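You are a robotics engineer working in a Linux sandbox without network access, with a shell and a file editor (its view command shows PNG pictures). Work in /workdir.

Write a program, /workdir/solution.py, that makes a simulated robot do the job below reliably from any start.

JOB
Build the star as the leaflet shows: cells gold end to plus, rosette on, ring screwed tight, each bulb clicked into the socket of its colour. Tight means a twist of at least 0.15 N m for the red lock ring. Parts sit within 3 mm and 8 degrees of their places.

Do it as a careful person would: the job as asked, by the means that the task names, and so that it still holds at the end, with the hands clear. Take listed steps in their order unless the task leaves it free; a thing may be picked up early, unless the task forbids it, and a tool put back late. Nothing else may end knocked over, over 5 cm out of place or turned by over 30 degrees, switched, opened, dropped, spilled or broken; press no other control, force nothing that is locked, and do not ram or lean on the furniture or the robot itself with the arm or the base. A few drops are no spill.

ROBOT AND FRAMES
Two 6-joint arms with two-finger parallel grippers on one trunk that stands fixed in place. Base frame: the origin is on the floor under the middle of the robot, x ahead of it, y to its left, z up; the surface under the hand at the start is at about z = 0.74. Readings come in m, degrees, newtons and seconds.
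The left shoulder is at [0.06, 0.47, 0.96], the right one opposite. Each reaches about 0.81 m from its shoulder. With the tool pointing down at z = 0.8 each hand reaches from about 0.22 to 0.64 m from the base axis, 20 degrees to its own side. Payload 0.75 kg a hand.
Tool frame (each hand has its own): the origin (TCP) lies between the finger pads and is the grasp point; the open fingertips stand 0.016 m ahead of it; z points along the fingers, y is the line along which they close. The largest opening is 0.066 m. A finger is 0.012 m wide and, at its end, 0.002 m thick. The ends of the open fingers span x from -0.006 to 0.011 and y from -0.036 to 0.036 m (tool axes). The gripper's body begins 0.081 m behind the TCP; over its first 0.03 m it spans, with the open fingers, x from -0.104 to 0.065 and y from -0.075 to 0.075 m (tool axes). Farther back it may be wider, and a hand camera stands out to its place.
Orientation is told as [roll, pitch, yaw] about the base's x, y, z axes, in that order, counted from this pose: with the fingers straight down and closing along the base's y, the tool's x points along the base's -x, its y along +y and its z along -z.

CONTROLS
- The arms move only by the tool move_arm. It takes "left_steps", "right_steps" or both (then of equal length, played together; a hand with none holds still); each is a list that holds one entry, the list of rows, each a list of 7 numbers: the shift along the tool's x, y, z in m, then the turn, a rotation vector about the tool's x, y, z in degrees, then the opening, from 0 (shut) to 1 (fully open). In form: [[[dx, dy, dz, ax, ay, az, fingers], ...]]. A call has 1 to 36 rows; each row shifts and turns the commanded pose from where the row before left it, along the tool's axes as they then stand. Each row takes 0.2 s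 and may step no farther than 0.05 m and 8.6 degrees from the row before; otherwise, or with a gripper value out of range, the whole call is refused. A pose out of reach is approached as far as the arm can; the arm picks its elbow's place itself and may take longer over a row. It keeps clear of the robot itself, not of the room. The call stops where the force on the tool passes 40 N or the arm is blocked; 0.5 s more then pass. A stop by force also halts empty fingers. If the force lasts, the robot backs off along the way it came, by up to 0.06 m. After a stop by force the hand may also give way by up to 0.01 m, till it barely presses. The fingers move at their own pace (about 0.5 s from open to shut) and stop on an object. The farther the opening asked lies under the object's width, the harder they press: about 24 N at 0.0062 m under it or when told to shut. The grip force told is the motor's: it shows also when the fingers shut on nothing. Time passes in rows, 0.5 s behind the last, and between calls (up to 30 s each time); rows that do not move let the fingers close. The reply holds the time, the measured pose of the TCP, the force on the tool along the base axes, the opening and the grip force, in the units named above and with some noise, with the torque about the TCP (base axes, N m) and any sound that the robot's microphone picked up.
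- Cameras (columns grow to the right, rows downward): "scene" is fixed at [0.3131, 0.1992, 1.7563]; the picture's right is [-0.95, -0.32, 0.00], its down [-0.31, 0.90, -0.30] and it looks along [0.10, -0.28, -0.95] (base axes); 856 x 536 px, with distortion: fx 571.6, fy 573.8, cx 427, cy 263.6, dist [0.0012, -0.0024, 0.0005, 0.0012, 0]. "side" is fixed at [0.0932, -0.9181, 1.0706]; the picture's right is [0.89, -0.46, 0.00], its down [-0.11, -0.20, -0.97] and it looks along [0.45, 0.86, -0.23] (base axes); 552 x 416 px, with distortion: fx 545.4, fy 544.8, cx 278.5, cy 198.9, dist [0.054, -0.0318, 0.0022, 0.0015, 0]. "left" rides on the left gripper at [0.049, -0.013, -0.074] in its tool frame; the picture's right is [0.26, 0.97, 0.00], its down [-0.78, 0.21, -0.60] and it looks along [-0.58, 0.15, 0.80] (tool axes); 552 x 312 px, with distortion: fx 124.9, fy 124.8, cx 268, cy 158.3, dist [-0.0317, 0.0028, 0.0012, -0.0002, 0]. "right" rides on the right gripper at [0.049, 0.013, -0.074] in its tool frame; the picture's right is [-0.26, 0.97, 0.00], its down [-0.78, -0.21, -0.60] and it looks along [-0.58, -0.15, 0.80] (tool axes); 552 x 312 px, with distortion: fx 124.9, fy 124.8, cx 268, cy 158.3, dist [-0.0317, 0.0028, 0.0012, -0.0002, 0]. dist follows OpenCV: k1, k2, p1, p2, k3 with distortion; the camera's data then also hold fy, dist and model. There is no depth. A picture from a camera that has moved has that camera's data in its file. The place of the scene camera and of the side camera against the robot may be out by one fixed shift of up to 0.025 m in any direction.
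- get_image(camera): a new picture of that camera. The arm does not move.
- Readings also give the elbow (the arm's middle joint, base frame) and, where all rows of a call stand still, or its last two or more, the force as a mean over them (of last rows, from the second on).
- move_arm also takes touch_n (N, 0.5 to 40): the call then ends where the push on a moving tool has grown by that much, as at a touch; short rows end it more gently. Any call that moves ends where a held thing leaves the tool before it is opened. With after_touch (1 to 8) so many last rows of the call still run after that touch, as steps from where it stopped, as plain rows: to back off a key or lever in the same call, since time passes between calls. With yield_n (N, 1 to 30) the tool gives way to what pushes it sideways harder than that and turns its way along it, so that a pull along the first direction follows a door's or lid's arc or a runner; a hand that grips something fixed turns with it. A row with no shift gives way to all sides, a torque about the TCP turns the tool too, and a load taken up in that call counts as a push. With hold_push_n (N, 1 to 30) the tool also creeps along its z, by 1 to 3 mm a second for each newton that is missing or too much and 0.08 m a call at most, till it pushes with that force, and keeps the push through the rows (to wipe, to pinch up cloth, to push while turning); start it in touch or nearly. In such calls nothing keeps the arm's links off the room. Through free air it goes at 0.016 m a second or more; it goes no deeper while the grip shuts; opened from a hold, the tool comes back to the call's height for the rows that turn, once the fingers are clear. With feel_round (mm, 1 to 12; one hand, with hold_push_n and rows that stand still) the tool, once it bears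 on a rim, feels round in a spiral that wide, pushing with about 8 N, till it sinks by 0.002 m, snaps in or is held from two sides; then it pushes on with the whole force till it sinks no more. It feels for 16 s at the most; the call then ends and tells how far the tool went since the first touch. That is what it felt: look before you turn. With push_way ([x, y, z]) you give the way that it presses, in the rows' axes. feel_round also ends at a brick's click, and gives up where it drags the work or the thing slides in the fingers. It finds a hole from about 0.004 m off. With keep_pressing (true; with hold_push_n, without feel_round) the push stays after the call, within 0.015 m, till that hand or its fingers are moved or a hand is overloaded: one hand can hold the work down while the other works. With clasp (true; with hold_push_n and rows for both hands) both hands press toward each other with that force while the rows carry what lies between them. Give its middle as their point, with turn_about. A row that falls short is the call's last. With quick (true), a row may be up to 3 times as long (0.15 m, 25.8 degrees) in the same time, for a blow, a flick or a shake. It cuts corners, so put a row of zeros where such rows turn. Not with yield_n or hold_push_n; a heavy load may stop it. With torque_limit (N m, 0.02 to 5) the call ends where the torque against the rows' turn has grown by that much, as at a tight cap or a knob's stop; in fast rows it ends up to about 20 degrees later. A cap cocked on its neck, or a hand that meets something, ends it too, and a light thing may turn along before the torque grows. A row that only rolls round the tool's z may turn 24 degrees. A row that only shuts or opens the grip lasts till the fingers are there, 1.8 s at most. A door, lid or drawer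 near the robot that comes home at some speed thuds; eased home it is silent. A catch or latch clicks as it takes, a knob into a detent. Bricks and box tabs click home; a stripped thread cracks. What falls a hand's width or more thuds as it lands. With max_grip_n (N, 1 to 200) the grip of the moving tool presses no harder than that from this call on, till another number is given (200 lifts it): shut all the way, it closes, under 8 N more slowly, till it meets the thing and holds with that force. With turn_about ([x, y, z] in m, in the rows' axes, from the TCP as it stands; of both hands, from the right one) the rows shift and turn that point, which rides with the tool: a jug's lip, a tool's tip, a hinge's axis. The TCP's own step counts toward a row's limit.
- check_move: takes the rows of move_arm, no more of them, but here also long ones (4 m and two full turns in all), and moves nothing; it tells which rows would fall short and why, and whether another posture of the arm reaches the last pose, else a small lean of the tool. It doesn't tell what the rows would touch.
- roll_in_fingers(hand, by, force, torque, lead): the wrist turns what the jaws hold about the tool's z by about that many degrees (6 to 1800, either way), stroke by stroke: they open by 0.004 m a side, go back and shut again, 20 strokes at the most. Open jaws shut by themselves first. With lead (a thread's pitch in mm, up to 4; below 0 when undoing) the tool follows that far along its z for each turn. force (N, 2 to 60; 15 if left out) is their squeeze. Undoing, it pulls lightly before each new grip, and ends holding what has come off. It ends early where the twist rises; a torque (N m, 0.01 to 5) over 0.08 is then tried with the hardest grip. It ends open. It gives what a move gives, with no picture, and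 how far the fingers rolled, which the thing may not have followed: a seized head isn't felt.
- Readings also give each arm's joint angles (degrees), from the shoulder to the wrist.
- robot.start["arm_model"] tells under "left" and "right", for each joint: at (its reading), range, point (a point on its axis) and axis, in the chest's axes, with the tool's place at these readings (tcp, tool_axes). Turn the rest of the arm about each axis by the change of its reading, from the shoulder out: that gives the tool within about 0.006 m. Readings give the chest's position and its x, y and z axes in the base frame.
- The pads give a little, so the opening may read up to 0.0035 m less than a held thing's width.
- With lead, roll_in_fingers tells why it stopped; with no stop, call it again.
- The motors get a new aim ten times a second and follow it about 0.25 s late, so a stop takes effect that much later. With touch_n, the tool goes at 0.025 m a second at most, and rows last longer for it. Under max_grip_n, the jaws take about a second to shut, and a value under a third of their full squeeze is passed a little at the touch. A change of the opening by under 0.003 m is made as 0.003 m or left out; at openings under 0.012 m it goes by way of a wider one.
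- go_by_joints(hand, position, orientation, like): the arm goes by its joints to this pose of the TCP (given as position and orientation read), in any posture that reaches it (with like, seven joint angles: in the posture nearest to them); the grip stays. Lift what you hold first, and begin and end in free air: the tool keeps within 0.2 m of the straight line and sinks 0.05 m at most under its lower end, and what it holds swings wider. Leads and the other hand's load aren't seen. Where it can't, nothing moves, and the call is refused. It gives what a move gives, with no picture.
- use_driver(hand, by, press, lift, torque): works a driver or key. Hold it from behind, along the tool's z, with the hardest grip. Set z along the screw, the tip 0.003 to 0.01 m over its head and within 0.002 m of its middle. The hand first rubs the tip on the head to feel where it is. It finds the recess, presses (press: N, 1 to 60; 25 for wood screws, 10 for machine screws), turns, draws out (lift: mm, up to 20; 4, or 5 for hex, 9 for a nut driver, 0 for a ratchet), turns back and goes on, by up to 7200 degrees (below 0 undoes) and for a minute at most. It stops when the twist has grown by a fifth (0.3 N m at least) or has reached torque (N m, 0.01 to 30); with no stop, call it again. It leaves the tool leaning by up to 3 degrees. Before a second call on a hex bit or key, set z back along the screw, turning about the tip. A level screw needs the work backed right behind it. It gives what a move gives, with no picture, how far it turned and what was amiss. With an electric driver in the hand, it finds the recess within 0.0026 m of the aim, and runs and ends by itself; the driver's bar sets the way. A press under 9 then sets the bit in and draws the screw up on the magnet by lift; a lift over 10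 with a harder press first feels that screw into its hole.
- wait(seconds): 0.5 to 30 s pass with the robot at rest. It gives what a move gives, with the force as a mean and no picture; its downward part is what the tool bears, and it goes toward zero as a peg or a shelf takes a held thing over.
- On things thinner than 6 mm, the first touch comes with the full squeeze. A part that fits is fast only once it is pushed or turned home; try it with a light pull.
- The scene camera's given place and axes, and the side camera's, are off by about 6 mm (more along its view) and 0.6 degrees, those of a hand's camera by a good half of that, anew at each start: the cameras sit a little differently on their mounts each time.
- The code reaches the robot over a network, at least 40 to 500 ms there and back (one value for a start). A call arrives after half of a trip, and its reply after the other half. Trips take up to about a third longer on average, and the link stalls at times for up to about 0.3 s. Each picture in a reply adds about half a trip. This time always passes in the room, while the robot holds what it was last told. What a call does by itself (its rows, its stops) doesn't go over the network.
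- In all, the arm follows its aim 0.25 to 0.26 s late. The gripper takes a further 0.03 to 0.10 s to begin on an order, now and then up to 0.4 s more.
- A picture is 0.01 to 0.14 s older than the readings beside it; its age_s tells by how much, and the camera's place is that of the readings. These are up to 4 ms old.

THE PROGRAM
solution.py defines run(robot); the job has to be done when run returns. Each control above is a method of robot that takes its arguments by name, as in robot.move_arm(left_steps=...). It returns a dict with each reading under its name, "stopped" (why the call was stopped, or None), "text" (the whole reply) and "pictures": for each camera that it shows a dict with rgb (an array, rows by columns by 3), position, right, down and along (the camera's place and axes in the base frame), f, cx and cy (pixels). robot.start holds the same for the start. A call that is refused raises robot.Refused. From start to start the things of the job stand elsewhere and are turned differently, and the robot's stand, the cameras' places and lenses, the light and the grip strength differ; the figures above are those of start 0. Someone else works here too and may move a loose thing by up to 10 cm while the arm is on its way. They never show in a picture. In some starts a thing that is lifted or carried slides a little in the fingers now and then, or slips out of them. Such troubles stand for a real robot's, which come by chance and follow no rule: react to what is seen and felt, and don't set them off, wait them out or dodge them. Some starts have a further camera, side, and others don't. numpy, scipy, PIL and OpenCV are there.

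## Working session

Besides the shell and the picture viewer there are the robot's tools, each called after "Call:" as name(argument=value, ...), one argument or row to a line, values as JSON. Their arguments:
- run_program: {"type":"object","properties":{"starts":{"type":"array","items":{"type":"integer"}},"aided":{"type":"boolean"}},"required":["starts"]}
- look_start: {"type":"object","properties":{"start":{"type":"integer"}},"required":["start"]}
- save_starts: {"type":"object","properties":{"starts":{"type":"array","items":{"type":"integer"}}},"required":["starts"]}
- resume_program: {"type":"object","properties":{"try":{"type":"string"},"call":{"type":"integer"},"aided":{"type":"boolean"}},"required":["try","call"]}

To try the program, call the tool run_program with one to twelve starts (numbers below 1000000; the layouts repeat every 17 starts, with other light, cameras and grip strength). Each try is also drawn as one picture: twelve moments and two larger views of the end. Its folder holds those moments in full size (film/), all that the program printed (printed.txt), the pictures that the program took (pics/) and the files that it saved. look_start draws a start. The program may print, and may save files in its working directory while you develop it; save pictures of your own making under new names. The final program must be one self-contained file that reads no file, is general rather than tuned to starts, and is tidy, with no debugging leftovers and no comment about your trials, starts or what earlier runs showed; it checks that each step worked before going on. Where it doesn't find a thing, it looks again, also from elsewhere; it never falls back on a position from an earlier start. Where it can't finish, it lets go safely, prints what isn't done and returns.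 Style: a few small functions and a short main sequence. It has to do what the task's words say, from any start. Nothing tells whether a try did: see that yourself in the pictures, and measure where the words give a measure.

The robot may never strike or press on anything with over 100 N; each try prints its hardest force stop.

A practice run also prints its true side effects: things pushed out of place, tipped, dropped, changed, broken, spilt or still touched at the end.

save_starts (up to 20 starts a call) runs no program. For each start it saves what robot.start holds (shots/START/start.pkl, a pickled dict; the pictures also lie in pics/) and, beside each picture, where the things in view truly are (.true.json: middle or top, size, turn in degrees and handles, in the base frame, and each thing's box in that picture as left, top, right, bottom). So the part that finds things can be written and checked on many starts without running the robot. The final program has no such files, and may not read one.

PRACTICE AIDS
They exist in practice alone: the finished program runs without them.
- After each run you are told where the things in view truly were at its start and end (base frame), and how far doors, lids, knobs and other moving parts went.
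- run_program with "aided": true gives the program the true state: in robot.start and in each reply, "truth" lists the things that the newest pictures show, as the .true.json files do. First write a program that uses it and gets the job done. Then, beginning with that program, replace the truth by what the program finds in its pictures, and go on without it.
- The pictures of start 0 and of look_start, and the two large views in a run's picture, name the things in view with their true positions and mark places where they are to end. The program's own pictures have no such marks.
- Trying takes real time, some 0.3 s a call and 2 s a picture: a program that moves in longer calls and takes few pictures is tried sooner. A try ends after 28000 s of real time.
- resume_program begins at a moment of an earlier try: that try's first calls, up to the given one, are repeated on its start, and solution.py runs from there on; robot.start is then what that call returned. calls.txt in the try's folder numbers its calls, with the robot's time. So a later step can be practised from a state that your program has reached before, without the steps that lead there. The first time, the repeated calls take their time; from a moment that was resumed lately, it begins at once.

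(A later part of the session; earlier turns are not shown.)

```bash
cd /workdir && cat src/80_handling.py src/70_bench.py
```

```text
# ---------------------------------------------------------------- handling

def squared(held):
    """A pose in the tool's frame after the pads have centred the thing and brought its axis into line."""
    axis = held[:3, 2] * ([0, 1, 0] if abs(held[1, 2]) > 0.7 else [1, 0, 1])
    pose = from_step([0, 0, 0, *np.degrees(np.cross(held[:3, 2], axis / norm(axis)))]) @ held
    pose[:3, 3] = held[:3, 3] * [1, 0, 1]
    return pose


def in_hand(arm, view):
    """The pose of the held part in the tool's frame, measured anew; as it was if it cannot be made out."""
    if not arm.grips():
        raise Trouble(f"the {arm.load.name} slipped from the fingers")
    swing = 10 if arm.load.socket else 4
    pose = measure_closely(view, arm.load, arm.pose @ arm.held, (0.003, 0.003, 0.003, swing, swing, 0.01))
    return arm.held if pose is None else inv(arm.pose) @ pose


def approach(bench, arm, tool, width):
    """Bring the open hand to stand over a pose, with the other arm out of the way; gives its view."""
    for other in bench.arms:
        if other is not arm:
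            other.park()
    arm.width = width
    arm.fingers(width + PLAY)
    arm.travel(shift(*0.04 * way_up(tool)) @ tool)
    return arm.look()


def confirm(view, thing):
    """Measure a thing in a close view, where it has to be about as it was last seen."""
    if isinstance(thing, Part):
        leans = thing.socket or 0.05 < abs(thing.pose[2, 2]) < 0.7
        pose = measure_closely(view, thing, thing.pose, slack(thing.pose, height=0.002, dip=7 if leans else 1), 0.6)
        pose = pose if shows(view, thing, pose) else None
    else:
        pose = measure(view, thing, thing.pose, height=0.002, dip=1)
    if pose is None or gap(thing.pose, pose) > 0.012:
        raise Trouble(f"the {thing.name} is not where it was")
    thing.pose = pose


def grip(bench, thing, grasp):
    """Measure a thing from close by and shut the fingers on it, a little higher if they catch on something wider."""
    arm = grasp.arm
    note('grip', thing.name, arm.side, grasp.attitude, grasp.width, round(grasp.cost, 1))  # dev
    thing.tried.append(grasp)
    confirm(approach(bench, arm, grip_pose(thing, grasp.attitude, grasp.width)[0], grasp.width), thing)
    tool = grip_pose(thing, grasp.attitude, grasp.width)[0]
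    for rise in (0, 0.002):
        arm.descend(shift(z=rise) @ tool, (0.022, 0.009, 0), way_up(tool))
        note('  down', err(arm, tool, PINCH), arm.q.round(), arm.reading('force'))  # dev
        arm.held = squared(inv(arm.pose) @ thing.pose)
        opening = arm.fingers(0)
        if arm.grips():
            return
        arm.fingers(grasp.width + PLAY)
        note('  shut to', opening)  # dev
        if opening < grasp.width:
            break
    raise Trouble(f"the fingers found no hold on the {thing.name}")


def pick(bench, part, grasp):
    arm = grasp.arm
    grip(bench, part, grasp)
    arm.load, part.clicked = part, False
    arm.lift()
    arm.held = in_hand(arm, arm.look())


def release(arm):
    """Open the fingers a little and draw the hand up and away."""
    arm.load = None
    arm.fingers(arm.width + 0.007)
    arm.lift()


def carry(bench, arm, target, height):
    """Bring the held part to stand over a target; gives the target, spun to suit the hand."""
    cost, target = placing(arm, arm.held, arm.width, target, bench.relief(arm.load))
    note('  carry', round(cost, 1), mm(to_step(target))[:3])  # dev
    if cost == np.inf:
        raise Trouble(f"the hand has no room to put the {arm.load.name}")
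    hover = shift(z=height) @ target @ inv(arm.held)
    near = gap(arm.pose, hover) < 0.03 and row_count(arm.pose, hover, 0.1, 30) == 1
    (arm.line if near else arm.travel)(hover)
    return target


def lay_down(bench, arm, rest):
    """Put the held part down in a pose or, if the hand has no room for that, somewhere else."""
    relief = bench.relief(arm.load)
    rests = [rest, *free_rests(arm.load, arm, relief, bench.bare)[:50]]
    rest = next((pose for pose in rests if placing(arm, arm.held, arm.width, pose, relief)[0] < np.inf), rest)
    rest = carry(bench, arm, rest, 0.03)
    arm.held = in_hand(arm, arm.look())
    arm.descend(rest @ inv(arm.held), (0.01, 0))
    arm.load.pose = rest
    arm.ease()
    release(arm)


def nudge(bench, part):
    """Move a part that cannot be gripped a little way with the fingertips: drag a far one, push any other."""
    arm, relief = bench.nearest(part.pose[:3, 3]), bench.relief(part)
    far = gap(part.pose, shift(*SHOULDER[arm.side])) > 0.7
    _, arm, start, end, force = plan_drag(arm, part, relief) if far else plan_push(bench.arms, part, relief)
    note('nudge', part.name, round(_, 1), arm and mm(to_step(end) - to_step(start))[:3])  # dev
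    if arm is None:
        raise Trouble(f"the {part.name} is out of reach")
    approach(bench, arm, start, 0)
    arm.descend(start, (0.022, 0.009, 0), way_up(start))
    note('  down', err(arm, start, PINCH), arm.q.round(), arm.reading('force'))  # dev
    if not force and (arm.pose - start)[2, 3] > 0.004:
        raise Trouble(f"the fingers found no room behind the {part.name}")
    arm.bear(force)
    note('  borne', err(arm, start, PINCH), arm.q.round(1), arm.aim.round(1), arm.reading('force'))  # dev
    arm.line(end, force)
    note('  end', err(arm, end, PINCH), arm.q.round(), arm.reading('force'))  # dev
    arm.line(between(start, end, 0.85))
    arm.lift()


def line_up(bench, arm):
    """Hover over the held part's seat until the part and the star are as expected; gives the tool's goal."""
    part, star = arm.load, bench.star
    for _ in range(3):
        planned, held = star.pose, arm.held
        seat = inv(planned) @ carry(bench, arm, planned @ part.seat, part.entry + 0.025)
        view = arm.look()
        arm.held = in_hand(arm, view)
        found = (measure(view, mark, planned, level=0.006, height=0.003, dip=0.5)
                 for mark in (part.socket, GLIMPSE) if mark)
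        pose = next((pose for pose in found if pose is not None), None)
        note('  hover', pose is not None and mm(to_step(inv(planned @ seat) @ pose @ seat)))  # dev
        pose = measure(bench.scene(), star, planned) if pose is None else pose
        if pose is None:
            break
        bench.set_star(pose)
        if gap(planned @ seat, pose @ seat) < 0.012 and angle_between(held[:3, 2], arm.held[:3, 2]) < 6:
            return pose @ seat @ inv(arm.held)
    raise Trouble("the star frame is not where it was")


def feel_in(arm, goal):
    """Lower the held part lightly into its seat, feeling about for it if it is blocked; tells whether it went in."""
    def height():
        return (arm.pose - goal)[2, 3]

    entry = arm.load.entry
    arm.descend(goal, (entry + 0.012, entry + 0.003, entry - 0.006))
    note('  in', err(arm, goal, PINCH))  # dev
    if height() > entry - 0.0035:
        arm.rub()
        note('  rubbed', err(arm, goal, PINCH))  # dev
        goal = shift(z=-height()) @ arm.pose
    if height() > entry - 0.0035:
        return False
    arm.hop(goal)
    return height() < 0.009


def push_home(bench, arm):
    """Put the held part into its seat and push, harder each time, until it clicks, if it is a part that does."""
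    part = arm.load
    for _ in range(3):
        goal = line_up(bench, arm)
        for harder in (0, 5, 10) if feel_in(arm, goal) else ():
            before = err(arm, goal, PINCH)  # dev
            with suppress(Trouble):
                arm.bear(part.push + harder)
            note('  pressed', before, err(arm, goal, PINCH), part.clicked, arm.reading('force'), heard(arm))  # dev
            arm.ease()
            if part.clicked or part.bore or not arm.grips():
                return release(arm)
            if (arm.pose - goal)[2, 3] < -0.006:
                raise Trouble(f"the {part.name} slid up in the fingers")
        arm.ease()
        arm.lift()
    raise Trouble(f"the {part.name} did not go into its seat")


def pat(bench, arm, part):
    """Press with both fingertips, from two sides, on a rosette or ring that hangs askew on the post."""
    top = (bench.star.pose @ part.seat)[:3, 3] + part.profile[-1, 0] * UP
    for skew in (45, -45):
        tool = pointing(top, bearing(top - SHOULDER[arm.side]) + skew, 0) @ shift(-PINCH[0], 0, -FINGERTIP)
        approach(bench, arm, shift(z=0.02) @ tool, 0.021)
        arm.descend(tool, (0.035, 0.025, 0.015, 0.005, -0.003))
        note('  pat', err(arm, tool))  # dev
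        arm.ease()
        arm.lift()


def press_in(bench, cell):
    """Press a cell that lies loose on its holder with both fingertips, until it clicks or is all the way down."""
    seat, relief = bench.star.pose @ cell.seat, bench.relief(cell)
    tools = [pointing(seat[:3, 3], bearing(seat[:, 2]) + side, tilt) @ shift(-PINCH[0], 0, -FINGERTIP - cell.width / 2)
             for side, tilt in product((90, -90), (0, 10, 20))]
    arm, tool = min(product(bench.arms, tools), key=lambda pair: strain(*pair) + relief.crowding(pair[1], 0.016))
    approach(bench, arm, tool, 0.004)
    arm.descend(tool, (0.022, 0.009, 0.002), way_up(tool))
    for harder in (0, 5, 10):
        if not cell.clicked:
            before = err(arm, tool, PINCH)  # dev
            with suppress(Trouble):
                arm.bear(cell.push + harder)
            cell.clicked = "snap" in arm.reply["text"] or (arm.pose - tool)[2, 3] < 0.001
            note('  pressed in', before, err(arm, tool, PINCH), arm.reading('force'), heard(arm))  # dev
            arm.ease()
    arm.lift()


def let_go(bench):
    """After a mishap, put back what is still held and take the hands away."""
    for arm in bench.arms:
        mishaps = suppress(Trouble, bench.robot.Refused)
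        with mishaps:
            arm.ease()
            if arm.load and arm.grips() and not arm.load.clicked:
                lay_down(bench, arm, arm.load.pose)
        with mishaps:
            if arm.pose[2, 3] < TRAVEL_HEIGHT or arm.opening == 0:
                release(arm)
        with mishaps:
            arm.park()


# ------------------------------------------------------------------- bench

# Poses from which a hand camera is calibrated: distance short of the star, heading, tilt, roll and height.
LOOKOUTS = [(0, 0, 25, 0, 0.93), (0, 30, 10, -60, 0.9), (0.17, 20, 50, 0, 0.88), (0.2, -15, 30, 20, 0.95),
            (0, -35, 35, 0, 0.88), (0, -30, 10, 60, 0.9)]
AFAR = {"level": 0.02, "height": 0.02, "dip": 0.6}


class Bench:
    """The robot and what it knows of the things on the table."""

    def __init__(self, robot):
        self.robot, self.arms = robot, [Arm(robot, side) for side in SHOULDER]
        self.star = Thing("star frame", star_shape, STAR_POINTS, 0.25, 0.026, 0.042)
        self.blocks = [Block("bulb holder", 0.19, 0.11, 0.018), Block("cell rest", 0.07, 0.084, 0.0065)]
        self.cells = [make_cell("first", 0.04), make_cell("second", -0.04)]
        self.rosette, self.ring = make_rosette(), make_ring()
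        self.bulbs = [make_bulb(colour) for colour in ("white", *SOCKETS)]
        self.parts = [*self.cells, self.rosette, self.ring, *self.bulbs]
        self.scene_pose = camera_pose(robot.start["pictures"]["scene"])
        self.sightings, self.stars, self.home, self.bare, self.tight = [], [], None, None, False

    def set_star(self, pose):
        self.star.pose = pose
        for part in self.parts:
            part.pose = pose @ part.seat if part.seated else part.pose

    def relief(self, without=None):
        return Relief([thing for thing in [self.star, *self.blocks, *self.parts]
                       if thing.pose is not None and thing is not without])

    def nearest(self, point):
        return min(self.arms, key=lambda arm: norm(point - SHOULDER[arm.side]))

    def scene(self):
        picture = self.robot.get_image(camera="scene")["pictures"]["scene"]
        return View(picture, self.scene_pose, white_of(picture, self.scene_pose, None))

    def overview(self):
        """Move both arms aside, and find the star in a picture of the scene camera."""
        for arm in self.arms:
            arm.park()
        for _ in range(3):
            view = self.scene()
            pose = find(view, self.star, **AFAR)
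            if pose is not None:
                self.set_star(pose)
                return view
        raise Trouble("the star frame is not to be seen")

    def calibrate(self):
        """Look at the star from several sides with both hands; then bring the scene camera into line."""
        for _ in range(3):
            self.overview()
            before, sightings = self.star.pose, []
            for arm in self.arms:
                outward = bearing(before[:3, 3] - SHOULDER[arm.side])
                for short, heading, tilt, roll, height in LOOKOUTS:
                    poses = (pointing(before[:3, 3] * [1, 1, 0] - polar(short + more, outward, -height),
                                      outward + heading, tilt) @ turn("z", roll) for more in np.arange(0, 0.3, 0.02))
                    pose = next(filter(arm.is_easy, poses), None)
                    if pose is not None:
                        arm.travel(pose)
                        sightings.append(sight_star(arm, len(self.stars), before))
                arm.park()
            self.overview()
            sightings = [sighting for sighting in sightings if sighting]
            if gap(before, self.star.pose) < 0.003 and len(sightings) >= 8:
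                self.sightings += sightings
                self.stars = calibrate(self.arms, self.sightings, self.stars + [before])
                self.scene_pose = self.stars[-1] @ inv(self.star.pose) @ self.scene_pose
                return self.set_star(self.stars[-1])
        raise Trouble("the hand cameras could not be calibrated")

    def locate(self, view, part, hub=0.062):
        """Search a view for a part, which may also lie on something else, but not this near to the star's post."""
        taken = [(apply(self.star.pose, centre), 0.018) for centre in SOCKETS.values()] + [(self.star.pose[:3, 3], hub)]
        taken += [(other.pose[:3, 3], 0.012) for other in self.parts if other is not part and other.pose is not None]
        part.pose = spot(view, part, taken, self.blocks[0])
        if part.pose is not None and (is_lying(part.pose) or part.bore):
            rise, dip = self.relief(part).support(part)
            ray = (view.pose - part.pose)[:3, 3]
            raised = shift(*ray * rise / ray[2]) @ part.pose @ turn("y", dip) if rise < POST_TOP else part.pose
            part.pose = fit(view, part.shape, raised, slack(raised)).pose

    def survey(self):
        """Bring the poses of all loose things up to date; those not seen become None."""
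        view = self.overview()
        self.bare = bare_table(view)
        for thing in self.blocks:
            thing.pose = find(view, thing)
        loose = [part for part in self.parts if not part.seated]
        for part in loose:
            part.pose = measure(view, part, part.pose)
        for part in loose:
            if part.pose is None:
                self.locate(view, part)
```

```bash
cd /workdir && cat src/50_arm.py
```

```text
# -------------------------------------------------------------------- arms

FULL_OPENING = 0.066
# The point of the tool that is brought to a part's axis, and how much wider than the part the fingers open.
PINCH, PLAY = np.array([0.003, 0, 0.008]), 0.012
TRAVEL_HEIGHT = 0.865
# With the elbow straighter than this, the friction in the joints reads as a large force.
BENT_ELBOW = 45
# How far each joint rests from its aim after turning backward (row 0) or forward (row 1),
# and how much farther for each metre by which the hand's weight acts on it.
LAGS = np.array([[0.17, 0.38, 0.23, 0.06, 0.24, 0.15], [-0.15, -0.37, -0.3, -0.18, -0.23, -0.14]])
SAGS = np.array([[0, 4.4, 1.9, 0, 2.7, 0], [0, 1.2, 1.2, 0, 2.4, 0]])
# The stiffness of each joint, in N m for a degree.
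STIFFNESS = np.array([3.0, 4.5, 5.5, 1.15, 2.5, 0.17])
# Points of the gripper that may hang lowest.
HAND_CORNERS = np.array([[0, 0, FINGERTIP], [0.065, 0, -0.081], [-0.104, 0, -0.094], [0, 0.075, -0.081],
                         [0, -0.075, -0.081]])


def between(a, b, part):
    step = to_step(inv(a) @ b)
    return a @ from_step(part * step)


def row_count(a, b, stride, swing=6.0):
    step = to_step(inv(a) @ b)
    return int(max(norm(step[:3]) / stride, norm(step[3:]) / swing)) + 1


def way_up(tool):
    """The direction nearest to straight up that runs along the finger pads."""
    way = UP - tool[2, 1] * tool[:3, 1]
    return way / norm(way)


class Arm:
    """One arm: its calibration, its camera and moves that make up for the friction in its joints.

    Joint angles here are true ones, the readings plus the calibrated offsets.
    """

    def __init__(self, robot, side):
        self.robot, self.side, self.reply = robot, side, robot.start
        self.offsets, self.mount_error, self.cast = np.zeros(6), np.zeros(6), None
        self.command = self.read_pose()
        self.mount = inv(self.command) @ camera_pose(robot.start["pictures"][side])
        self.read_q = self.aim = self.read_joints(self.command)
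        self.opening, self.width, self.load, self.held = FULL_OPENING, FULL_OPENING, None, None

    def reading(self, name):
        return self.reply[f"{self.side}_{name}"]

    def read_pose(self):
        roll, pitch, yaw = self.reading("orientation")
        return (shift(*self.reading("position")) @ turn("z", yaw) @ turn("y", pitch) @ turn("x", roll)
                @ turn("y", 180))

    def read_joints(self, pose, doubt=0.04):
        """The joint readings, made finer by the tool pose read with them."""
        q = np.delete(self.reading("joint angles"), 2) * ([-1, 1, 1, -1, 1, -1] if self.side == "left" else 1)
        scale = np.repeat([1e-4, 0.05], 3)
        for _ in range(1 if doubt < 0.1 else 2):
            here = forward(self.side, q)
            miss = np.r_[pose[:3, 3] - here[:3, 3], to_step(pose @ inv(here))[3:]] / scale
            slopes = jacobian(self.side, q, np.zeros(3)) / scale[:, None]
            q = q + np.linalg.solve(slopes.T @ slopes + np.eye(6) / doubt**2, slopes.T @ miss)
        return q

    @property
    def q(self):
        return self.read_q + self.offsets

    @property
    def pose(self):
        return forward(self.side, self.q)

    def camera(self, tool):
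        return tool @ self.mount @ from_step(self.mount_error)

    def look(self):
        picture = self.robot.get_image(camera=self.side)["pictures"][self.side]
        self.read_q = self.read_joints(camera_pose(picture) @ inv(self.mount), 0.5)
        pose = self.camera(self.pose)
        return View(picture, pose, white_of(picture, pose, self.cast))

    def find_mount(self):
        """Tell from the outline of the fingers how the camera truly sits on the hand."""
        view = self.look()
        view.pose = self.mount
        found = fit(view, finger_shape(self.reading("opening")), np.eye(4), (0.003, 0.003, 0.004, 0.3, 0.3, 0.3),
                    (16, 10, 6, 4, 2))
        self.mount_error = to_step(inv(self.mount) @ inv(found.pose) @ self.mount)
        return found.count > 45

    def solve(self, pose, near=None):
        """Joint angles for a pose with the wrist well bent, or the nearest to given ones; None if out of reach."""
        options = [q for q in postures(self.side, pose)
                   if np.all((q - self.offsets > JOINT_LOW - (near is not None) * 4)
                             & (q - self.offsets < JOINT_HIGH + (near is not None) * 4))]
        if near is not None:
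            return min(options, key=lambda q: np.abs(q - near).sum(), default=None)
        return next((q for q in options if q[4] > 12), None)

    def is_easy(self, pose):
        q = self.solve(pose)
        return q is not None and q[2] > BENT_ELBOW

    def take(self, reply):
        self.reply = reply
        self.read_q = self.read_joints(self.read_pose())
        if self.load and "snap" in reply["text"]:
            self.load.clicked = True
        if "commanded pose is now" in (reply["stopped"] or ""):
            self.command, self.aim = self.read_pose(), self.read_q

    def send(self, aims, **options):
        """Play a list of motor aims as rows; tells whether they ran to their end."""
        rows = []
        for aim in aims:
            start, end = self.command, forward(self.side, aim)
            count = row_count(start, end, 0.048, 8.4)
            for k in range(1, count + 1):
                pose = between(start, end, k / count)
                rows.append([*to_step(inv(self.command) @ pose).tolist(), self.opening / FULL_OPENING])
                self.command = pose
            self.aim = aim
        for first in range(0, len(rows), 36):
            self.take(self.robot.move_arm(**{f"{self.side}_steps": [rows[first:first + 36]]}, **options))
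            if self.reply["stopped"]:
                return False
        return True

    def aims_for(self, path):
        """Motor aims for a path: each joint aims ahead by its lag; one that stays aims between its lags."""
        aims, last, ways = [], self.q, np.full(6, 0.5)
        for q in path:
            turning = np.abs(q - last) > 0.02
            ways, last = np.where(turning, q > last, ways), np.where(turning, q, last)
            back, ahead = LAGS - SAGS * np.degrees(jacobian(self.side, q, [0, 0, -0.12])[2])
            aims.append(last - self.offsets - back - ways * (ahead - back))
        return aims

    def path_through(self, poses):
        path = [self.q]
        for pose in poses:
            path.append(self.solve(pose, path[-1]))
            if path[-1] is None or np.abs(path[-1] - path[-2]).max() > 45:
                raise Trouble(f"the {self.side} hand cannot reach a pose")
        return path[1:]

    def check_move(self):
        if self.reply["stopped"]:
            raise Trouble(f"the {self.side} hand was {self.reply['stopped']}")

    def follow(self, path):
        aims = self.aims_for(path)
        self.send(aims + aims[-1:])
        self.check_move()

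    def line(self, goal, force=0):
        """Go straight to a pose, bearing down with a force on the way."""
        count = row_count(self.pose, goal, 0.01)
        path = self.path_through([between(self.pose, goal, k / count) for k in range(1, count + 1)])
        self.follow([q + self.give(force) for q in path])

    def lift(self):
        self.line(shift(*0.035 * way_up(self.pose)) @ self.pose)

    def hop(self, goal):
        """Go to a pose close by, given as an absolute one, since the small errors of rows add up."""
        aim, = self.aims_for(self.path_through([goal]))
        command = forward(self.side, aim)
        angles = Rotation.from_matrix((command @ turn("y", 180))[:3, :3]).as_euler("xyz", degrees=True)
        try:
            reply = self.robot.go_by_joints(hand=self.side, position=command[:3, 3].tolist(),
                                            orientation=angles.tolist(), like=self.reading("joint angles"))
            self.command, self.aim = command, aim
            self.take(reply)
        except self.robot.Refused:
            self.send([aim] * 2)
        self.check_move()

    def ease(self):
        """Stop pressing on anything."""
        self.hop(self.pose)

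    def descend(self, goal, heights, way=UP):
        for height in heights:
            self.hop(shift(*height * way) @ goal)

    def give(self, force):
        """How far the soft joints yield when the tool bears straight down with a force."""
        return -force * np.degrees(jacobian(self.side, self.q, PINCH)[2]) / STIFFNESS

    def bear(self, force):
        """Press straight down on what the tool has met, without leaning on it sideways."""
        self.follow([self.q + self.give(force * part) for part in np.linspace(0.1, 1, 7)])

    def rub(self):
        """Feel for a hole in a spiral, bearing lightly on what the tool has met."""
        offsets = [*polar(np.linspace(0.0005, 0.003, 30), 36 * np.arange(30)), np.zeros(3)]
        self.follow([q + self.give(3) for q in self.path_through([shift(*offset) @ self.pose for offset in offsets])])

    def raised(self, q):
        """The same tool attitude with the gripper and its load at the height for travel, or as near as it gets."""
        pose = forward(self.side, q)
        corners = np.r_[HAND_CORNERS, apply(self.held, self.load.points[::50])] if self.load else HAND_CORNERS
        rise = max(0.0, TRAVEL_HEIGHT - apply(pose, corners)[:, 2].min())
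        inward = (SHOULDER[self.side] - pose[:3, 3]) * [1, 1, 0]
        for draw in np.arange(0, 0.2, 0.02):
            higher = self.solve(shift(*(rise * UP + draw * inward)) @ pose, q)
            if higher is not None and higher[2] >= min(q[2], BENT_ELBOW):
                return higher
        return q

    def sweep(self, a, b, stride=0.035):
        count = max(row_count(forward(self.side, a), forward(self.side, b), stride), int(np.abs(b - a).max() / 7) + 1)
        return [a + (b - a) * k / count for k in range(1, count + 1)]

    def travel(self, goal):
        """Rise, swing over and come down to a pose."""
        end = self.solve(goal)
        if end is None:
            raise Trouble(f"the {self.side} hand cannot reach a pose")
        up, over = self.raised(self.q), self.raised(end)
        across = [self.raised(q) for q in self.sweep(up, over)]
        self.follow(self.sweep(self.q, up) + across + self.sweep(over, end, 0.025))

    def roll(self, angles, **options):
        """Turn the last joint alone by these steps; tells whether they ran to their end."""
        rows = [[0, 0, 0, 0, 0, angle, self.opening / FULL_OPENING] for angle in angles]
        self.command, self.aim = self.command @ turn("z", sum(angles)), self.aim + [0, 0, 0, 0, 0, sum(angles)]
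        self.take(self.robot.move_arm(**{f"{self.side}_steps": [rows]}, **options))
        return not self.reply["stopped"]

    def twist(self):
        """The torque that resists a clockwise roll."""
        return -self.read_pose()[:3, 2] @ self.reading("ft_torque")

    def fingers(self, opening):
        self.opening = min(opening, FULL_OPENING)
        self.send([self.aim])
        return self.reading("opening")

    def grips(self):
        """Whether the shut fingers stand as wide apart as what they should hold."""
        return self.opening == 0 and -0.005 < self.reading("opening") - self.width < 0.001

    def park(self):
        sign = np.sign(SHOULDER[self.side][1])
        rest = pointing([0.25, 0.6 * sign, 1.0], 35 * sign, 0)
        if gap(self.pose, rest) > 0.03:
            self.travel(rest)


# ------------------------------------------------------------- calibration

Sighting = namedtuple("Sighting", "arm session read_q seen root")


def sight_star(arm, session, guess):
    """Measure the star in the hand camera's frame; None if it cannot be made out."""
    view = arm.look()
    loose = (0.02, 0.02, 0.015, 5, 5, 6)
    found = fit(view, star_shape, guess, loose, (10, 7, 4, 3, 2))
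    if found.count < 150:
        other = fit(view, star_shape, guess_star(view), loose, (10, 7, 7, 4, 3, 2))
        found = max(found, other, key=lambda entry: entry.count)
    if found.count < 100:
        return None
    if arm.cast is None:
        white = white_of(view.picture, view.pose, None)
        arm.cast = white / white[0]
    covariance = inv(found.weights + np.diag(1 / np.square(loose))) + np.diag(np.repeat([0.0005, 0.1], 3)**2)
    return Sighting(arm, session, arm.read_q, inv(view.pose) @ found.pose, np.linalg.cholesky(inv(covariance)).T)


def calibrate(arms, sightings, stars):
    """Fit joint offsets and camera mounts so that all sightings of a session agree; gives the stars' poses."""
    spread = np.r_[np.tile([2, 0.5, 0.5, 4, 2, 4, 0.0005, 0.0005, 0.0007, 0.2, 0.2, 0.2], 2), 0.002,
                   np.tile([0.1, 0.1, 30], len(stars))]
    mounts = [arm.mount_error for arm in arms]

    def unpack(values):
        values = values * spread
        for k, arm in enumerate(arms):
            arm.offsets, arm.mount_error = values[12 * k:12 * k + 6], mounts[k] + values[12 * k + 6:12 * k + 12]
        return [shift(star[0, 3] + x, star[1, 3] + y, TABLE + values[24]) @ turn("z", bearing(star[:, 0]) + yaw)
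                for star, (x, y, yaw) in zip(stars, values[25:].reshape(-1, 3))]

    def misses(values):
        poses = unpack(values)
        return np.concatenate([values] + [
            root @ to_step(inv(arm.camera(forward(arm.side, q + arm.offsets)) @ seen) @ poses[session])
            for arm, session, q, seen, root in sightings])

    rough = least_squares(misses, np.zeros(len(spread)), max_nfev=6)
    return unpack(least_squares(misses, rough.x, loss="soft_l1", f_scale=2, max_nfev=10).x)
```

```bash
cd /workdir && cat src/60_planning.py src/40_finding.py
```

```text
# ---------------------------------------------------------------- planning

TILTS = (0, 15, 25, 35, 45, 50)
Grasp = namedtuple("Grasp", "cost arm attitude width")
Plan = namedtuple("Plan", "cost grasp target")
Stroke = namedtuple("Stroke", "cost arm start end force", defaults=(np.inf, None, None, None, 0))


def cell_of(points):
    index = np.round((points[..., :2] - MAP_CORNER) / GRID).astype(int)
    return tuple(np.clip(index[..., k], 0, round(MAP_SIZE[k] / GRID) - 1) for k in (0, 1))


def widen(heights, margin):
    return cv2.dilate(heights, cv2.getStructuringElement(cv2.MORPH_ELLIPSE, (2 * round(margin / GRID) + 1,) * 2))


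class Relief:
    """The heights of the table, the robot's stand, the leaflet and some things, to tell where there is room."""

    def __init__(self, things):
        self.things, x = things, map_points(0, GRID)[..., 0]
        self.heights = np.select([x < 0.188, x > 0.79], [0.845, 1.0], TABLE).astype(np.float32)
        for thing in things:
            points = apply(thing.pose, thing.points)
            np.maximum.at(self.heights, cell_of(points), points[:, 2].astype(np.float32))
        self.widened = [widen(self.heights, margin) for margin in (0.002, 0.006, 0.012)]

    def including(self, thing):
        return Relief([*self.things, thing])

    def room(self, points, level):
        return (points[:, 2] - self.widened[level][cell_of(points)]).min()

    def support(self, part):
        """How far what lies under a part raises it from the table, and by how much it makes it dip."""
        if not is_lying(part.pose):
            return np.median(self.heights[cell_of(apply(part.pose, part.points))]) - TABLE, 0
        along = np.linspace(*part.profile[[0, -1], 0], 15)
        under = self.heights[cell_of(apply(part.pose, 0.7 * along[:, None] * UP))] - TABLE
        return min((((under + along * np.tan(np.radians(dip))).max(), dip) for dip in range(-30, 31, 2)),
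                   key=lambda entry: entry[0] + abs(entry[1]) / 20000)

    def crowding(self, tool, opening):
        """0 where the hand has ample room, 1 or 2 where it has less and infinity where it does not fit."""
        finger = FINGER_POINTS + [0, opening / 2, 0]
        fingers, body = apply(tool, np.r_[finger, finger * [1, -1, 1]]), apply(tool, HAND_POINTS)
        fingers[:, 2] = np.maximum(fingers[:, 2], TABLE + 0.002)
        if self.room(fingers, 0) < 0.001 or self.room(body, 1) < 0.005:
            return np.inf
        return int(self.room(fingers, 1) < 0.001) + int(self.room(body, 2) < 0.01)


def strain(arm, tool):
    """How near a pose is to the arm's limits; infinity if it, or the way down to it, is beyond them."""
    q = arm.solve(tool)
    if q is None or arm.solve(shift(z=0.04) @ tool, q) is None:
        return np.inf
    spare = np.minimum(q - arm.offsets - JOINT_LOW, JOINT_HIGH - q + arm.offsets)
    stretch, wrist = max(0, BENT_ELBOW + 5 - q[2]) / 11, max(0, 35 - q[4]) / 15
    return 2 * (np.maximum(0, 1 - spare / [10, 12, 20, 25, 10, 25])**2).sum() + stretch**2 + wrist**2


def grip_pose(thing, attitude, width):
    """The tool's pose on a thing, with the open fingertips just off its floor, and how far that raised it.

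    The attitude is a heading, counted from a lying thing's axis, a tilt toward it and a lean to the side.
    """
    heading, tilt, lean = attitude
    pose, flat = thing.pose, is_lying(thing.pose)
    centre = pose[:3, 3] + max(thing.floor, 0) * UP
    floor = pose[2, 3] + (max(thing.floor, -thing.width / 2) if flat else thing.floor)
    heading += bearing(pose[:, 2]) * flat
    tool = shift(*centre) @ turn("z", heading) @ turn("x", lean) @ turn("y", 180 - tilt) @ shift(*-PINCH)
    tips = np.array(list(product((-0.002, 0.008), np.array([-1, 1]) * (width + PLAY + 0.005) / 2, [FINGERTIP])))
    rise = max(0, floor + 0.0015 - apply(tool, tips)[:, 2].min()) / way_up(tool)[2]
    return shift(*rise * way_up(tool)) @ tool, rise * flat


def attitudes(thing):
    """The attitudes in which the fingers can hold a thing, each with the width between them and a cost."""
    if not is_lying(thing.pose):
        return [((heading, tilt, 0), thing.width, 0) for heading in range(0, 360, 20) for tilt in TILTS]
    across = [((end + skew, tilt, lean), thing.width, (skew / 12)**2 + (lean / 15)**2) for end, skew, tilt, lean
              in product((0, 180), (0, -18, 18), (-45, -40, -35, -30, -15, 0, 15, 30, 45), range(-30, 31, 10))]
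    return across + [((side, tilt, 0), 0.05, 3) for side in (-90, 90) for tilt in TILTS if not thing.socket]


def grasps(arms, thing, relief):
    """The ways to grip a thing where it rests, best first; those tried before or seen end-on count as worse."""
    found = []
    for attitude, width, cost in attitudes(thing):
        tool, rise = grip_pose(thing, attitude, width)
        cost += (attitude[1] / 50)**2 + (max(rise - 0.002, 0) / 0.004)**2
        for arm in arms if rise < 0.0085 else ():
            total = cost + strain(arm, tool)
            if total < np.inf:
                eye = apply(inv(thing.pose), arm.camera(tool)[:3, 3])
                total += 5 * (is_lying(thing.pose) and abs(angle_between(eye, UP) - 90) > 62)
                total += 2 * sum(norm(np.subtract(old.attitude, attitude)) < 15
                                 for old in thing.tried if old.arm is arm)
                found.append(Grasp(total + relief.crowding(tool, width + PLAY), arm, attitude, width))
    return sorted((grasp for grasp in found if grasp.cost < np.inf), key=lambda grasp: grasp.cost)


def placing(arm, held, width, target, relief):
    """The cost of the best way to put a held part at a target, and the target spun about its axis for it."""
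    best = np.inf, target
    for spin in range(0, 360, 6):
        tool = target @ turn("z", spin) @ inv(held)
        cost = (angle_between(tool[:3, 2], -UP) / 50)**2 + (tool[2, 1] / 0.25)**2
        cost += strain(arm, tool) if cost < min(best[0], 6) else np.inf
        if cost < best[0]:
            cost += relief.crowding(tool, width + 0.006)
            best = min(best, (cost, target @ turn("z", spin)), key=lambda entry: entry[0])
    return best


def plan_move(options, thing, target, relief):
    """The best of some grasps for taking a thing to a target, at an infinite cost if none of them will do."""
    best, known = Plan(np.inf, None, None), {}
    for grasp in options:
        if grasp.cost >= best.cost:
            break
        held = inv(grip_pose(thing, grasp.attitude, grasp.width)[0]) @ thing.pose
        key = grasp.arm, grasp.width, *np.round(held[:3, 2], 2)
        if key not in known:
            known[key] = placing(grasp.arm, held, grasp.width, target, relief)[0]
        if grasp.cost + known[key] < best.cost:
            best = Plan(grasp.cost + known[key], grasp, target)
    return best


def free_rests(part, arm, relief, allowed):
    """Poses on allowed cells in which a part could lie; those with most room, in good reach and close by first."""
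    points, free = map_points(TABLE, 0.04).reshape(-1, 3), allowed & (relief.heights < TABLE + 0.002)
    clear = GRID * cv2.distanceTransform(free.astype(np.uint8), cv2.DIST_L2, 3)[cell_of(points)]
    rests = []
    for point, room in zip(points, clear - np.abs(part.profile).max()):
        inward = (SHOULDER[arm.side] - point)[:2]
        if room > 0.012 and 0.25 < norm(inward) < 0.6 and abs(point[1]) < 0.54:
            cost = abs(norm(inward) - 0.45) - 3 * min(room, 0.04) + 0.3 * norm(point - part.pose[:3, 3])
            rests += [(cost + abs(yaw) / 1500, shift(*point[:2]) @ turn("z", bearing(inward) + yaw) @ part.rests[0])
                      for yaw in ((0, 30, -30, 60, -60, 90, -90) if is_lying(part.rests[0]) else (0,))]
    return [pose for _, pose in sorted(rests, key=lambda entry: entry[0])]


def plan_fitting(arms, part, star, relief):
    return plan_move(grasps(arms, part, relief.including(part)), part, star.pose @ part.seat, relief)


def plan_detour(arms, part, star, relief, allowed):
    """The best way to lay a part down on allowed cells, counting what it costs to fit it from there."""
    options, best = grasps(arms, part, relief.including(part)), Plan(np.inf, None, None)
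    able = [SHOULDER[side] for side in {grasp.arm.side for grasp in options}]
    later = Relief([star if thing.name == star.name else thing for thing in relief.things])
    for arm in sorted(arms, key=lambda arm: norm(SHOULDER[arm.side] - part.pose[:3, 3])):
        rests = [rest for rest in free_rests(part, arm, relief, allowed)
                 if any(norm((shoulder - rest[:3, 3])[:2]) < 0.62 for shoulder in able)]
        for count, rest in enumerate(rests[:50]):
            if best.cost < 4 + count / 5:
                break
            plan = plan_move(options, part, rest, relief)
            if plan.cost / 2 < best.cost:
                onward = plan_fitting([arm], part.at(rest), star, later).cost
                best = min(best, plan._replace(cost=plan.cost / 2 + min(onward, 30)), key=lambda entry: entry.cost)
    return best


def plan_drag(arm, part, relief, length=0.06):
    """The best stroke for drawing a far part nearer, with the fingertips pressed on its near edge."""
    best, points, centre = Stroke(), apply(part.pose, part.points), part.pose[:3, 3]
    heading = bearing(centre - SHOULDER[arm.side])
    depths = (points - centre) @ polar(1, heading)
    for inset, tilt, skew in product((0.018, 0.014, 0.01, 0.006), (30, 36, 42), (0, 25, -25, 50, -50)):
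        depth, way = depths.min() + inset, polar(-length, heading + skew)
        spot = centre * [1, 1, 0] + polar(depth, heading, points[depths < depth, 2].max())
        start, end = (pointing(spot + k * way, heading, tilt - 15 * k) @ shift(-0.008, 0, -FINGERTIP) for k in (0, 1))
        cost = strain(arm, start) + relief.crowding(start, PLAY) + relief.crowding(end, PLAY)
        cost += (skew / 25)**2 + 0.06 / inset + 10 * (relief.room(points + way, 0) < -0.005)
        best = min(best, Stroke(cost, arm, start, end, 6), key=lambda entry: entry.cost)
    return best


def plan_push(arms, part, relief, length=0.04):
    """The best stroke of the fingertips for pushing a part to where it can be gripped."""
    best, around = Stroke(), relief.including(part)
    points, centre = apply(part.pose, part.points), part.pose[:3, 3]
    for angle in range(0, 360, 20):
        way, moved = polar(1, angle), part.at(shift(*polar(length, angle)) @ part.pose)
        if min(relief.room(points + far * way, 0) for far in (length / 2, length)) < -0.005:
            continue
        onward = min((grasp.cost for grasp in grasps(arms, moved, relief.including(moved))), default=20)
        onward += 2 * sum(relief.room(points + far * way, 2) < -0.005 for far in (length / 2, length, 2 * length))
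        back = np.r_[(centre + ((points - centre) @ way).min() * way)[:2], points[:, 2].min() + 0.003]
        for arm, behind, skew, tilt in product(arms, (0.012, 0.022, 0.032), range(-180, 180, 30), (0, 20, 35, 50)):
            start = pointing(back - behind * way, angle + skew, tilt) @ shift(z=-FINGERTIP)
            end = shift(*(behind + length) * way) @ start
            cost = onward + 100 * behind + (tilt / 50)**2 + abs(np.sin(np.radians(skew)))
            cost += strain(arm, start) + strain(arm, end) if cost < best.cost else 0
            if cost < best.cost:
                cost += around.crowding(start, PLAY) + relief.crowding(end, PLAY)
                best = min(best, Stroke(cost, arm, start, end), key=lambda entry: entry.cost)
    return best


# With its post here and a socket toward the right shoulder, all of the star is in good reach.
BEST_PLACE = np.array([0.405, 0.01, TABLE])


def glide(start, end, late=1, turn_late=1, count=12):
    """Level poses from one to another; the shift along y and the turn come late by these powers."""
    way, yaw = end[:3, 3] - start[:3, 3], bearing(start[:, 0])
    swing = wrap(bearing(end[:, 0]) - yaw)
    return [shift(*start[:3, 3] + way * [part, part**late, 0]) @ turn("z", yaw + swing * part**turn_late)
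            for part in np.linspace(0, 1, count)]


def swept(path, margin):
    """The cells of the table that the star passes over or near."""
    area = np.zeros(np.round(MAP_SIZE / GRID).astype(int), np.uint8)
    for pose in path:
        outline = [np.c_[cell_of(apply(pose, STAR_CORNERS))[::-1]].astype(np.int32)]
        cv2.polylines(cv2.fillPoly(area, outline, 1), outline, True, 1, round(2 * margin / GRID))
    return area > 0


def in_the_way(things, area):
    return [thing for thing in things
            if thing.pose is not None and area[cell_of(apply(thing.pose, thing.points[::7]))].any()]


def plan_slide(star, blocks, parts):
    """The way along which to slide the star into good reach, past the blocks and through few parts."""
    best, yaw = (np.inf, None), bearing(star.pose[:, 0])
    for x, y, skew in product((0, -0.015, 0.015, -0.03, 0.03), (0, -0.015, 0.015, -0.03, 0.03), (0, -8, 8, -16, 16)):
        point = BEST_PLACE + [x, y, 0]
        swing = (bearing(SHOULDER["right"] - point) + skew - SOCKET_ANGLE["orange"] - yaw) % 72
        for swing, late, turn_late in product((swing, swing - 72), (1, 3), (1, 3, 0.5)):
            cost = (x * x + y * y) / 0.015**2 + (skew / 8)**2 + (swing / 45)**2
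            cost += 0.1 * (late != 1) + 0.1 * (turn_late != 1)
            if cost < best[0]:
                way = star.pose, shift(*point) @ turn("z", yaw + swing), late, turn_late
                path = glide(*way)[1:]
                cost += 8 * len(in_the_way(blocks, swept(path, 0.008))) + len(in_the_way(parts, swept(path, 0.016)))
                best = min(best, (cost, way), key=lambda entry: entry[0])
    return glide(*best[1], count=40)

# ----------------------------------------------------------------- finding

def is_lying(pose):
    return abs(pose[2, 2]) < 0.7


def slack(pose, level=0.008, height=0.0005, dip=0.2):
    """How far a thing at rest may be from a guess, along and about its own axes."""
    return (height, level, level, 10, dip, 0.01) if is_lying(pose) else (level, level, height, dip, dip, 4)


def measure(view, thing, guess, **doubts):
    """The pose of a thing that should be near a guess; None if the view does not show it there."""
    if guess is None:
        return None
    found = fit(view, thing.shape, guess, slack(guess, **doubts))
    return found.pose if found.share > thing.enough else None


def measure_closely(view, part, guess, spread, least=0.8):
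    """The pose of a part in a close view, set on its sharpest edges whatever the light; None if it is not there."""
    rough = fit(view, part.shape, guess, spread, (12, 8, 5, 3, 2))
    starts = [rough.pose] + [guess @ shift(z=along) for along in (0, 0.005, -0.005)]
    fine = max((fit(view, part.shape, start, spread, (10, 6, 4, 3, 2, 2), by_colour=False) for start in starts),
               key=lambda found: found.count)
    note('    close', part.name, round(rough.share, 2), round(fine.share, 2), mm(to_step(inv(guess) @ fine.pose)))  # dev
    if fine.share <= 0.8 and rough.share > part.enough:
        return rough.pose
    return fine.pose if fine.share > least else None


def shows(view, part, pose):
    """Whether a view has the colour of a part's top band where a pose puts it."""
    colour, profile = part.bands[-1]
    points = revolve(profile)[None, ::5]
    return pose is not None and within(view.colours(apply(pose, points)), COLOURS[colour]).mean() > 0.3


def match_outline(view, colour, corners, yaws):
    """The level pose in which an outline best covers a patch of one colour that has the table round it."""
    step, half = 0.004, 46
    hsv = view.colours(map_points(TABLE + corners[0, 2], step))
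    patch, table = (within(hsv, COLOURS[name]).astype(np.float32) for name in (colour, "table"))
    matches = []
    for yaw in yaws:
        pixels = np.round(apply(turn("z", yaw), corners)[:, 1::-1] / step + half).astype(np.int32)
        body = cv2.fillPoly(np.zeros((2 * half + 1,) * 2, np.float32), [pixels], 1)
        around = cv2.dilate(body, np.ones((13, 13))) - body
        match = cv2.filter2D(patch, -1, (body - 1.5 * around) / body.sum())
        match *= 0.3 + cv2.filter2D(table, -1, around / around.sum())
        matches.append((match.max(), yaw, *MAP_CORNER + step * np.array(np.unravel_index(match.argmax(), match.shape))))
    _, yaw, x, y = max(matches)
    return shift(x, y, TABLE) @ turn("z", yaw)


def guess_star(view):
    """Match the star's white outline, then turn it by the colours of the sockets."""
    outline = match_outline(view, "white", STAR_CORNERS, range(0, 72, 6))
    disc = polar(np.array([[0.008], [0.013]]), np.arange(0, 360, 30), BOARD)
    return max((outline @ turn("z", 72 * k) for k in range(5)),
               key=lambda pose: sum(within(view.colours(apply(pose, disc + centre)), COLOURS[colour]).sum()
                                    for colour, centre in SOCKETS.items()))


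def stencils(part, pose, step):
    """For each colour of a part seen from above: where it should be, less where it should not, and its weight."""
    half = int((np.abs(part.profile).max() + 0.008) / step)
    x, y = np.mgrid[-half:half + 1, -half:half + 1] * step
    if is_lying(pose):
        along, across = x * pose[0, 2] + y * pose[1, 2], np.abs(x * pose[1, 2] - y * pose[0, 2])
        areas = [(colour, across < np.interp(along, *np.transpose(profile), 0, 0)) for colour, profile in part.bands]
    else:
        areas = [(part.bands[-1][0], (np.hypot(x, y) >= part.bore) & (np.hypot(x, y) < part.profile[:, 1].max()))]
    body = np.any([area for _, area in areas], 0).astype(np.uint8)
    around = cv2.dilate(body, np.ones((7, 7))) > cv2.dilate(body, np.ones((3, 3)))
    for colour, area in areas:
        beside = around & (cv2.dilate(area.astype(np.uint8), np.ones((7, 7))) > 0)
        yield colour, (area / area.sum() - beside / beside.sum()).astype(np.float32), area.sum() / body.sum()


def spot(view, part, taken, holder, step=0.002):
    """Search the table for a part, leaving out some points and radii; a bulb can only stand in its holder."""
    guesses = []
    for rest in part.rests[-2:]:
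        points = map_points(rest[2, 3] + part.profile[-1, 0] * bool(part.bore), step)
        hsv, free = view.colours(points), points[..., 0] < 0.8
        if part.socket and not is_lying(rest):
            free &= holder.pose is not None and holder.is_under(points)
        for point, radius in taken:
            free &= norm(points[..., :2] - point[:2], axis=2) > radius
        masks = {colour: within(hsv, COLOURS[colour]).astype(np.float32) for colour, _ in part.bands}
        matches = []
        for yaw in range(0, 360, 15 if is_lying(rest) else 360):
            pose = turn("z", yaw) @ rest
            match = free * np.prod([np.maximum(cv2.filter2D(masks[colour], -1, stencil), 0.1)**weight
                                    for colour, stencil, weight in stencils(part, pose, step)], 0)
            matches.append((match.max(), shift(*points.reshape(-1, 3)[match.argmax(), :2]) @ pose))
        guesses.append(max(matches, key=lambda entry: entry[0]))
    fits = [fit(view, part.shape, guess, slack(guess)) for score, guess in guesses if score > 0.4]
    best = max(fits, key=lambda found: found.share, default=None)
    return best.pose if best and best.share > 0.4 else None


def find(view, thing, **doubts):
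    """The pose of the star or a block where it was, unless the view shows it better elsewhere; None if nowhere."""
    is_block = isinstance(thing, Block)
    guess = match_outline(view, "pine", thing.corners, range(0, 180, 6)) if is_block else guess_star(view)
    fits = [fit(view, thing.shape, pose, slack(pose, **doubts)) for pose in (thing.pose, guess) if pose is not None]
    best = fits[-1] if fits[-1].share > fits[0].share + 0.1 else fits[0]
    return best.pose if best.share > thing.enough else None


def bare_table(view):
    """The cells of the map that show the table, with nothing larger than a bulb on it."""
    table = within(view.colours(map_points(TABLE, GRID)), COLOURS["table"]).astype(np.uint8)
    return cv2.morphologyEx(table, cv2.MORPH_CLOSE, np.ones((23, 23))) > 0
```

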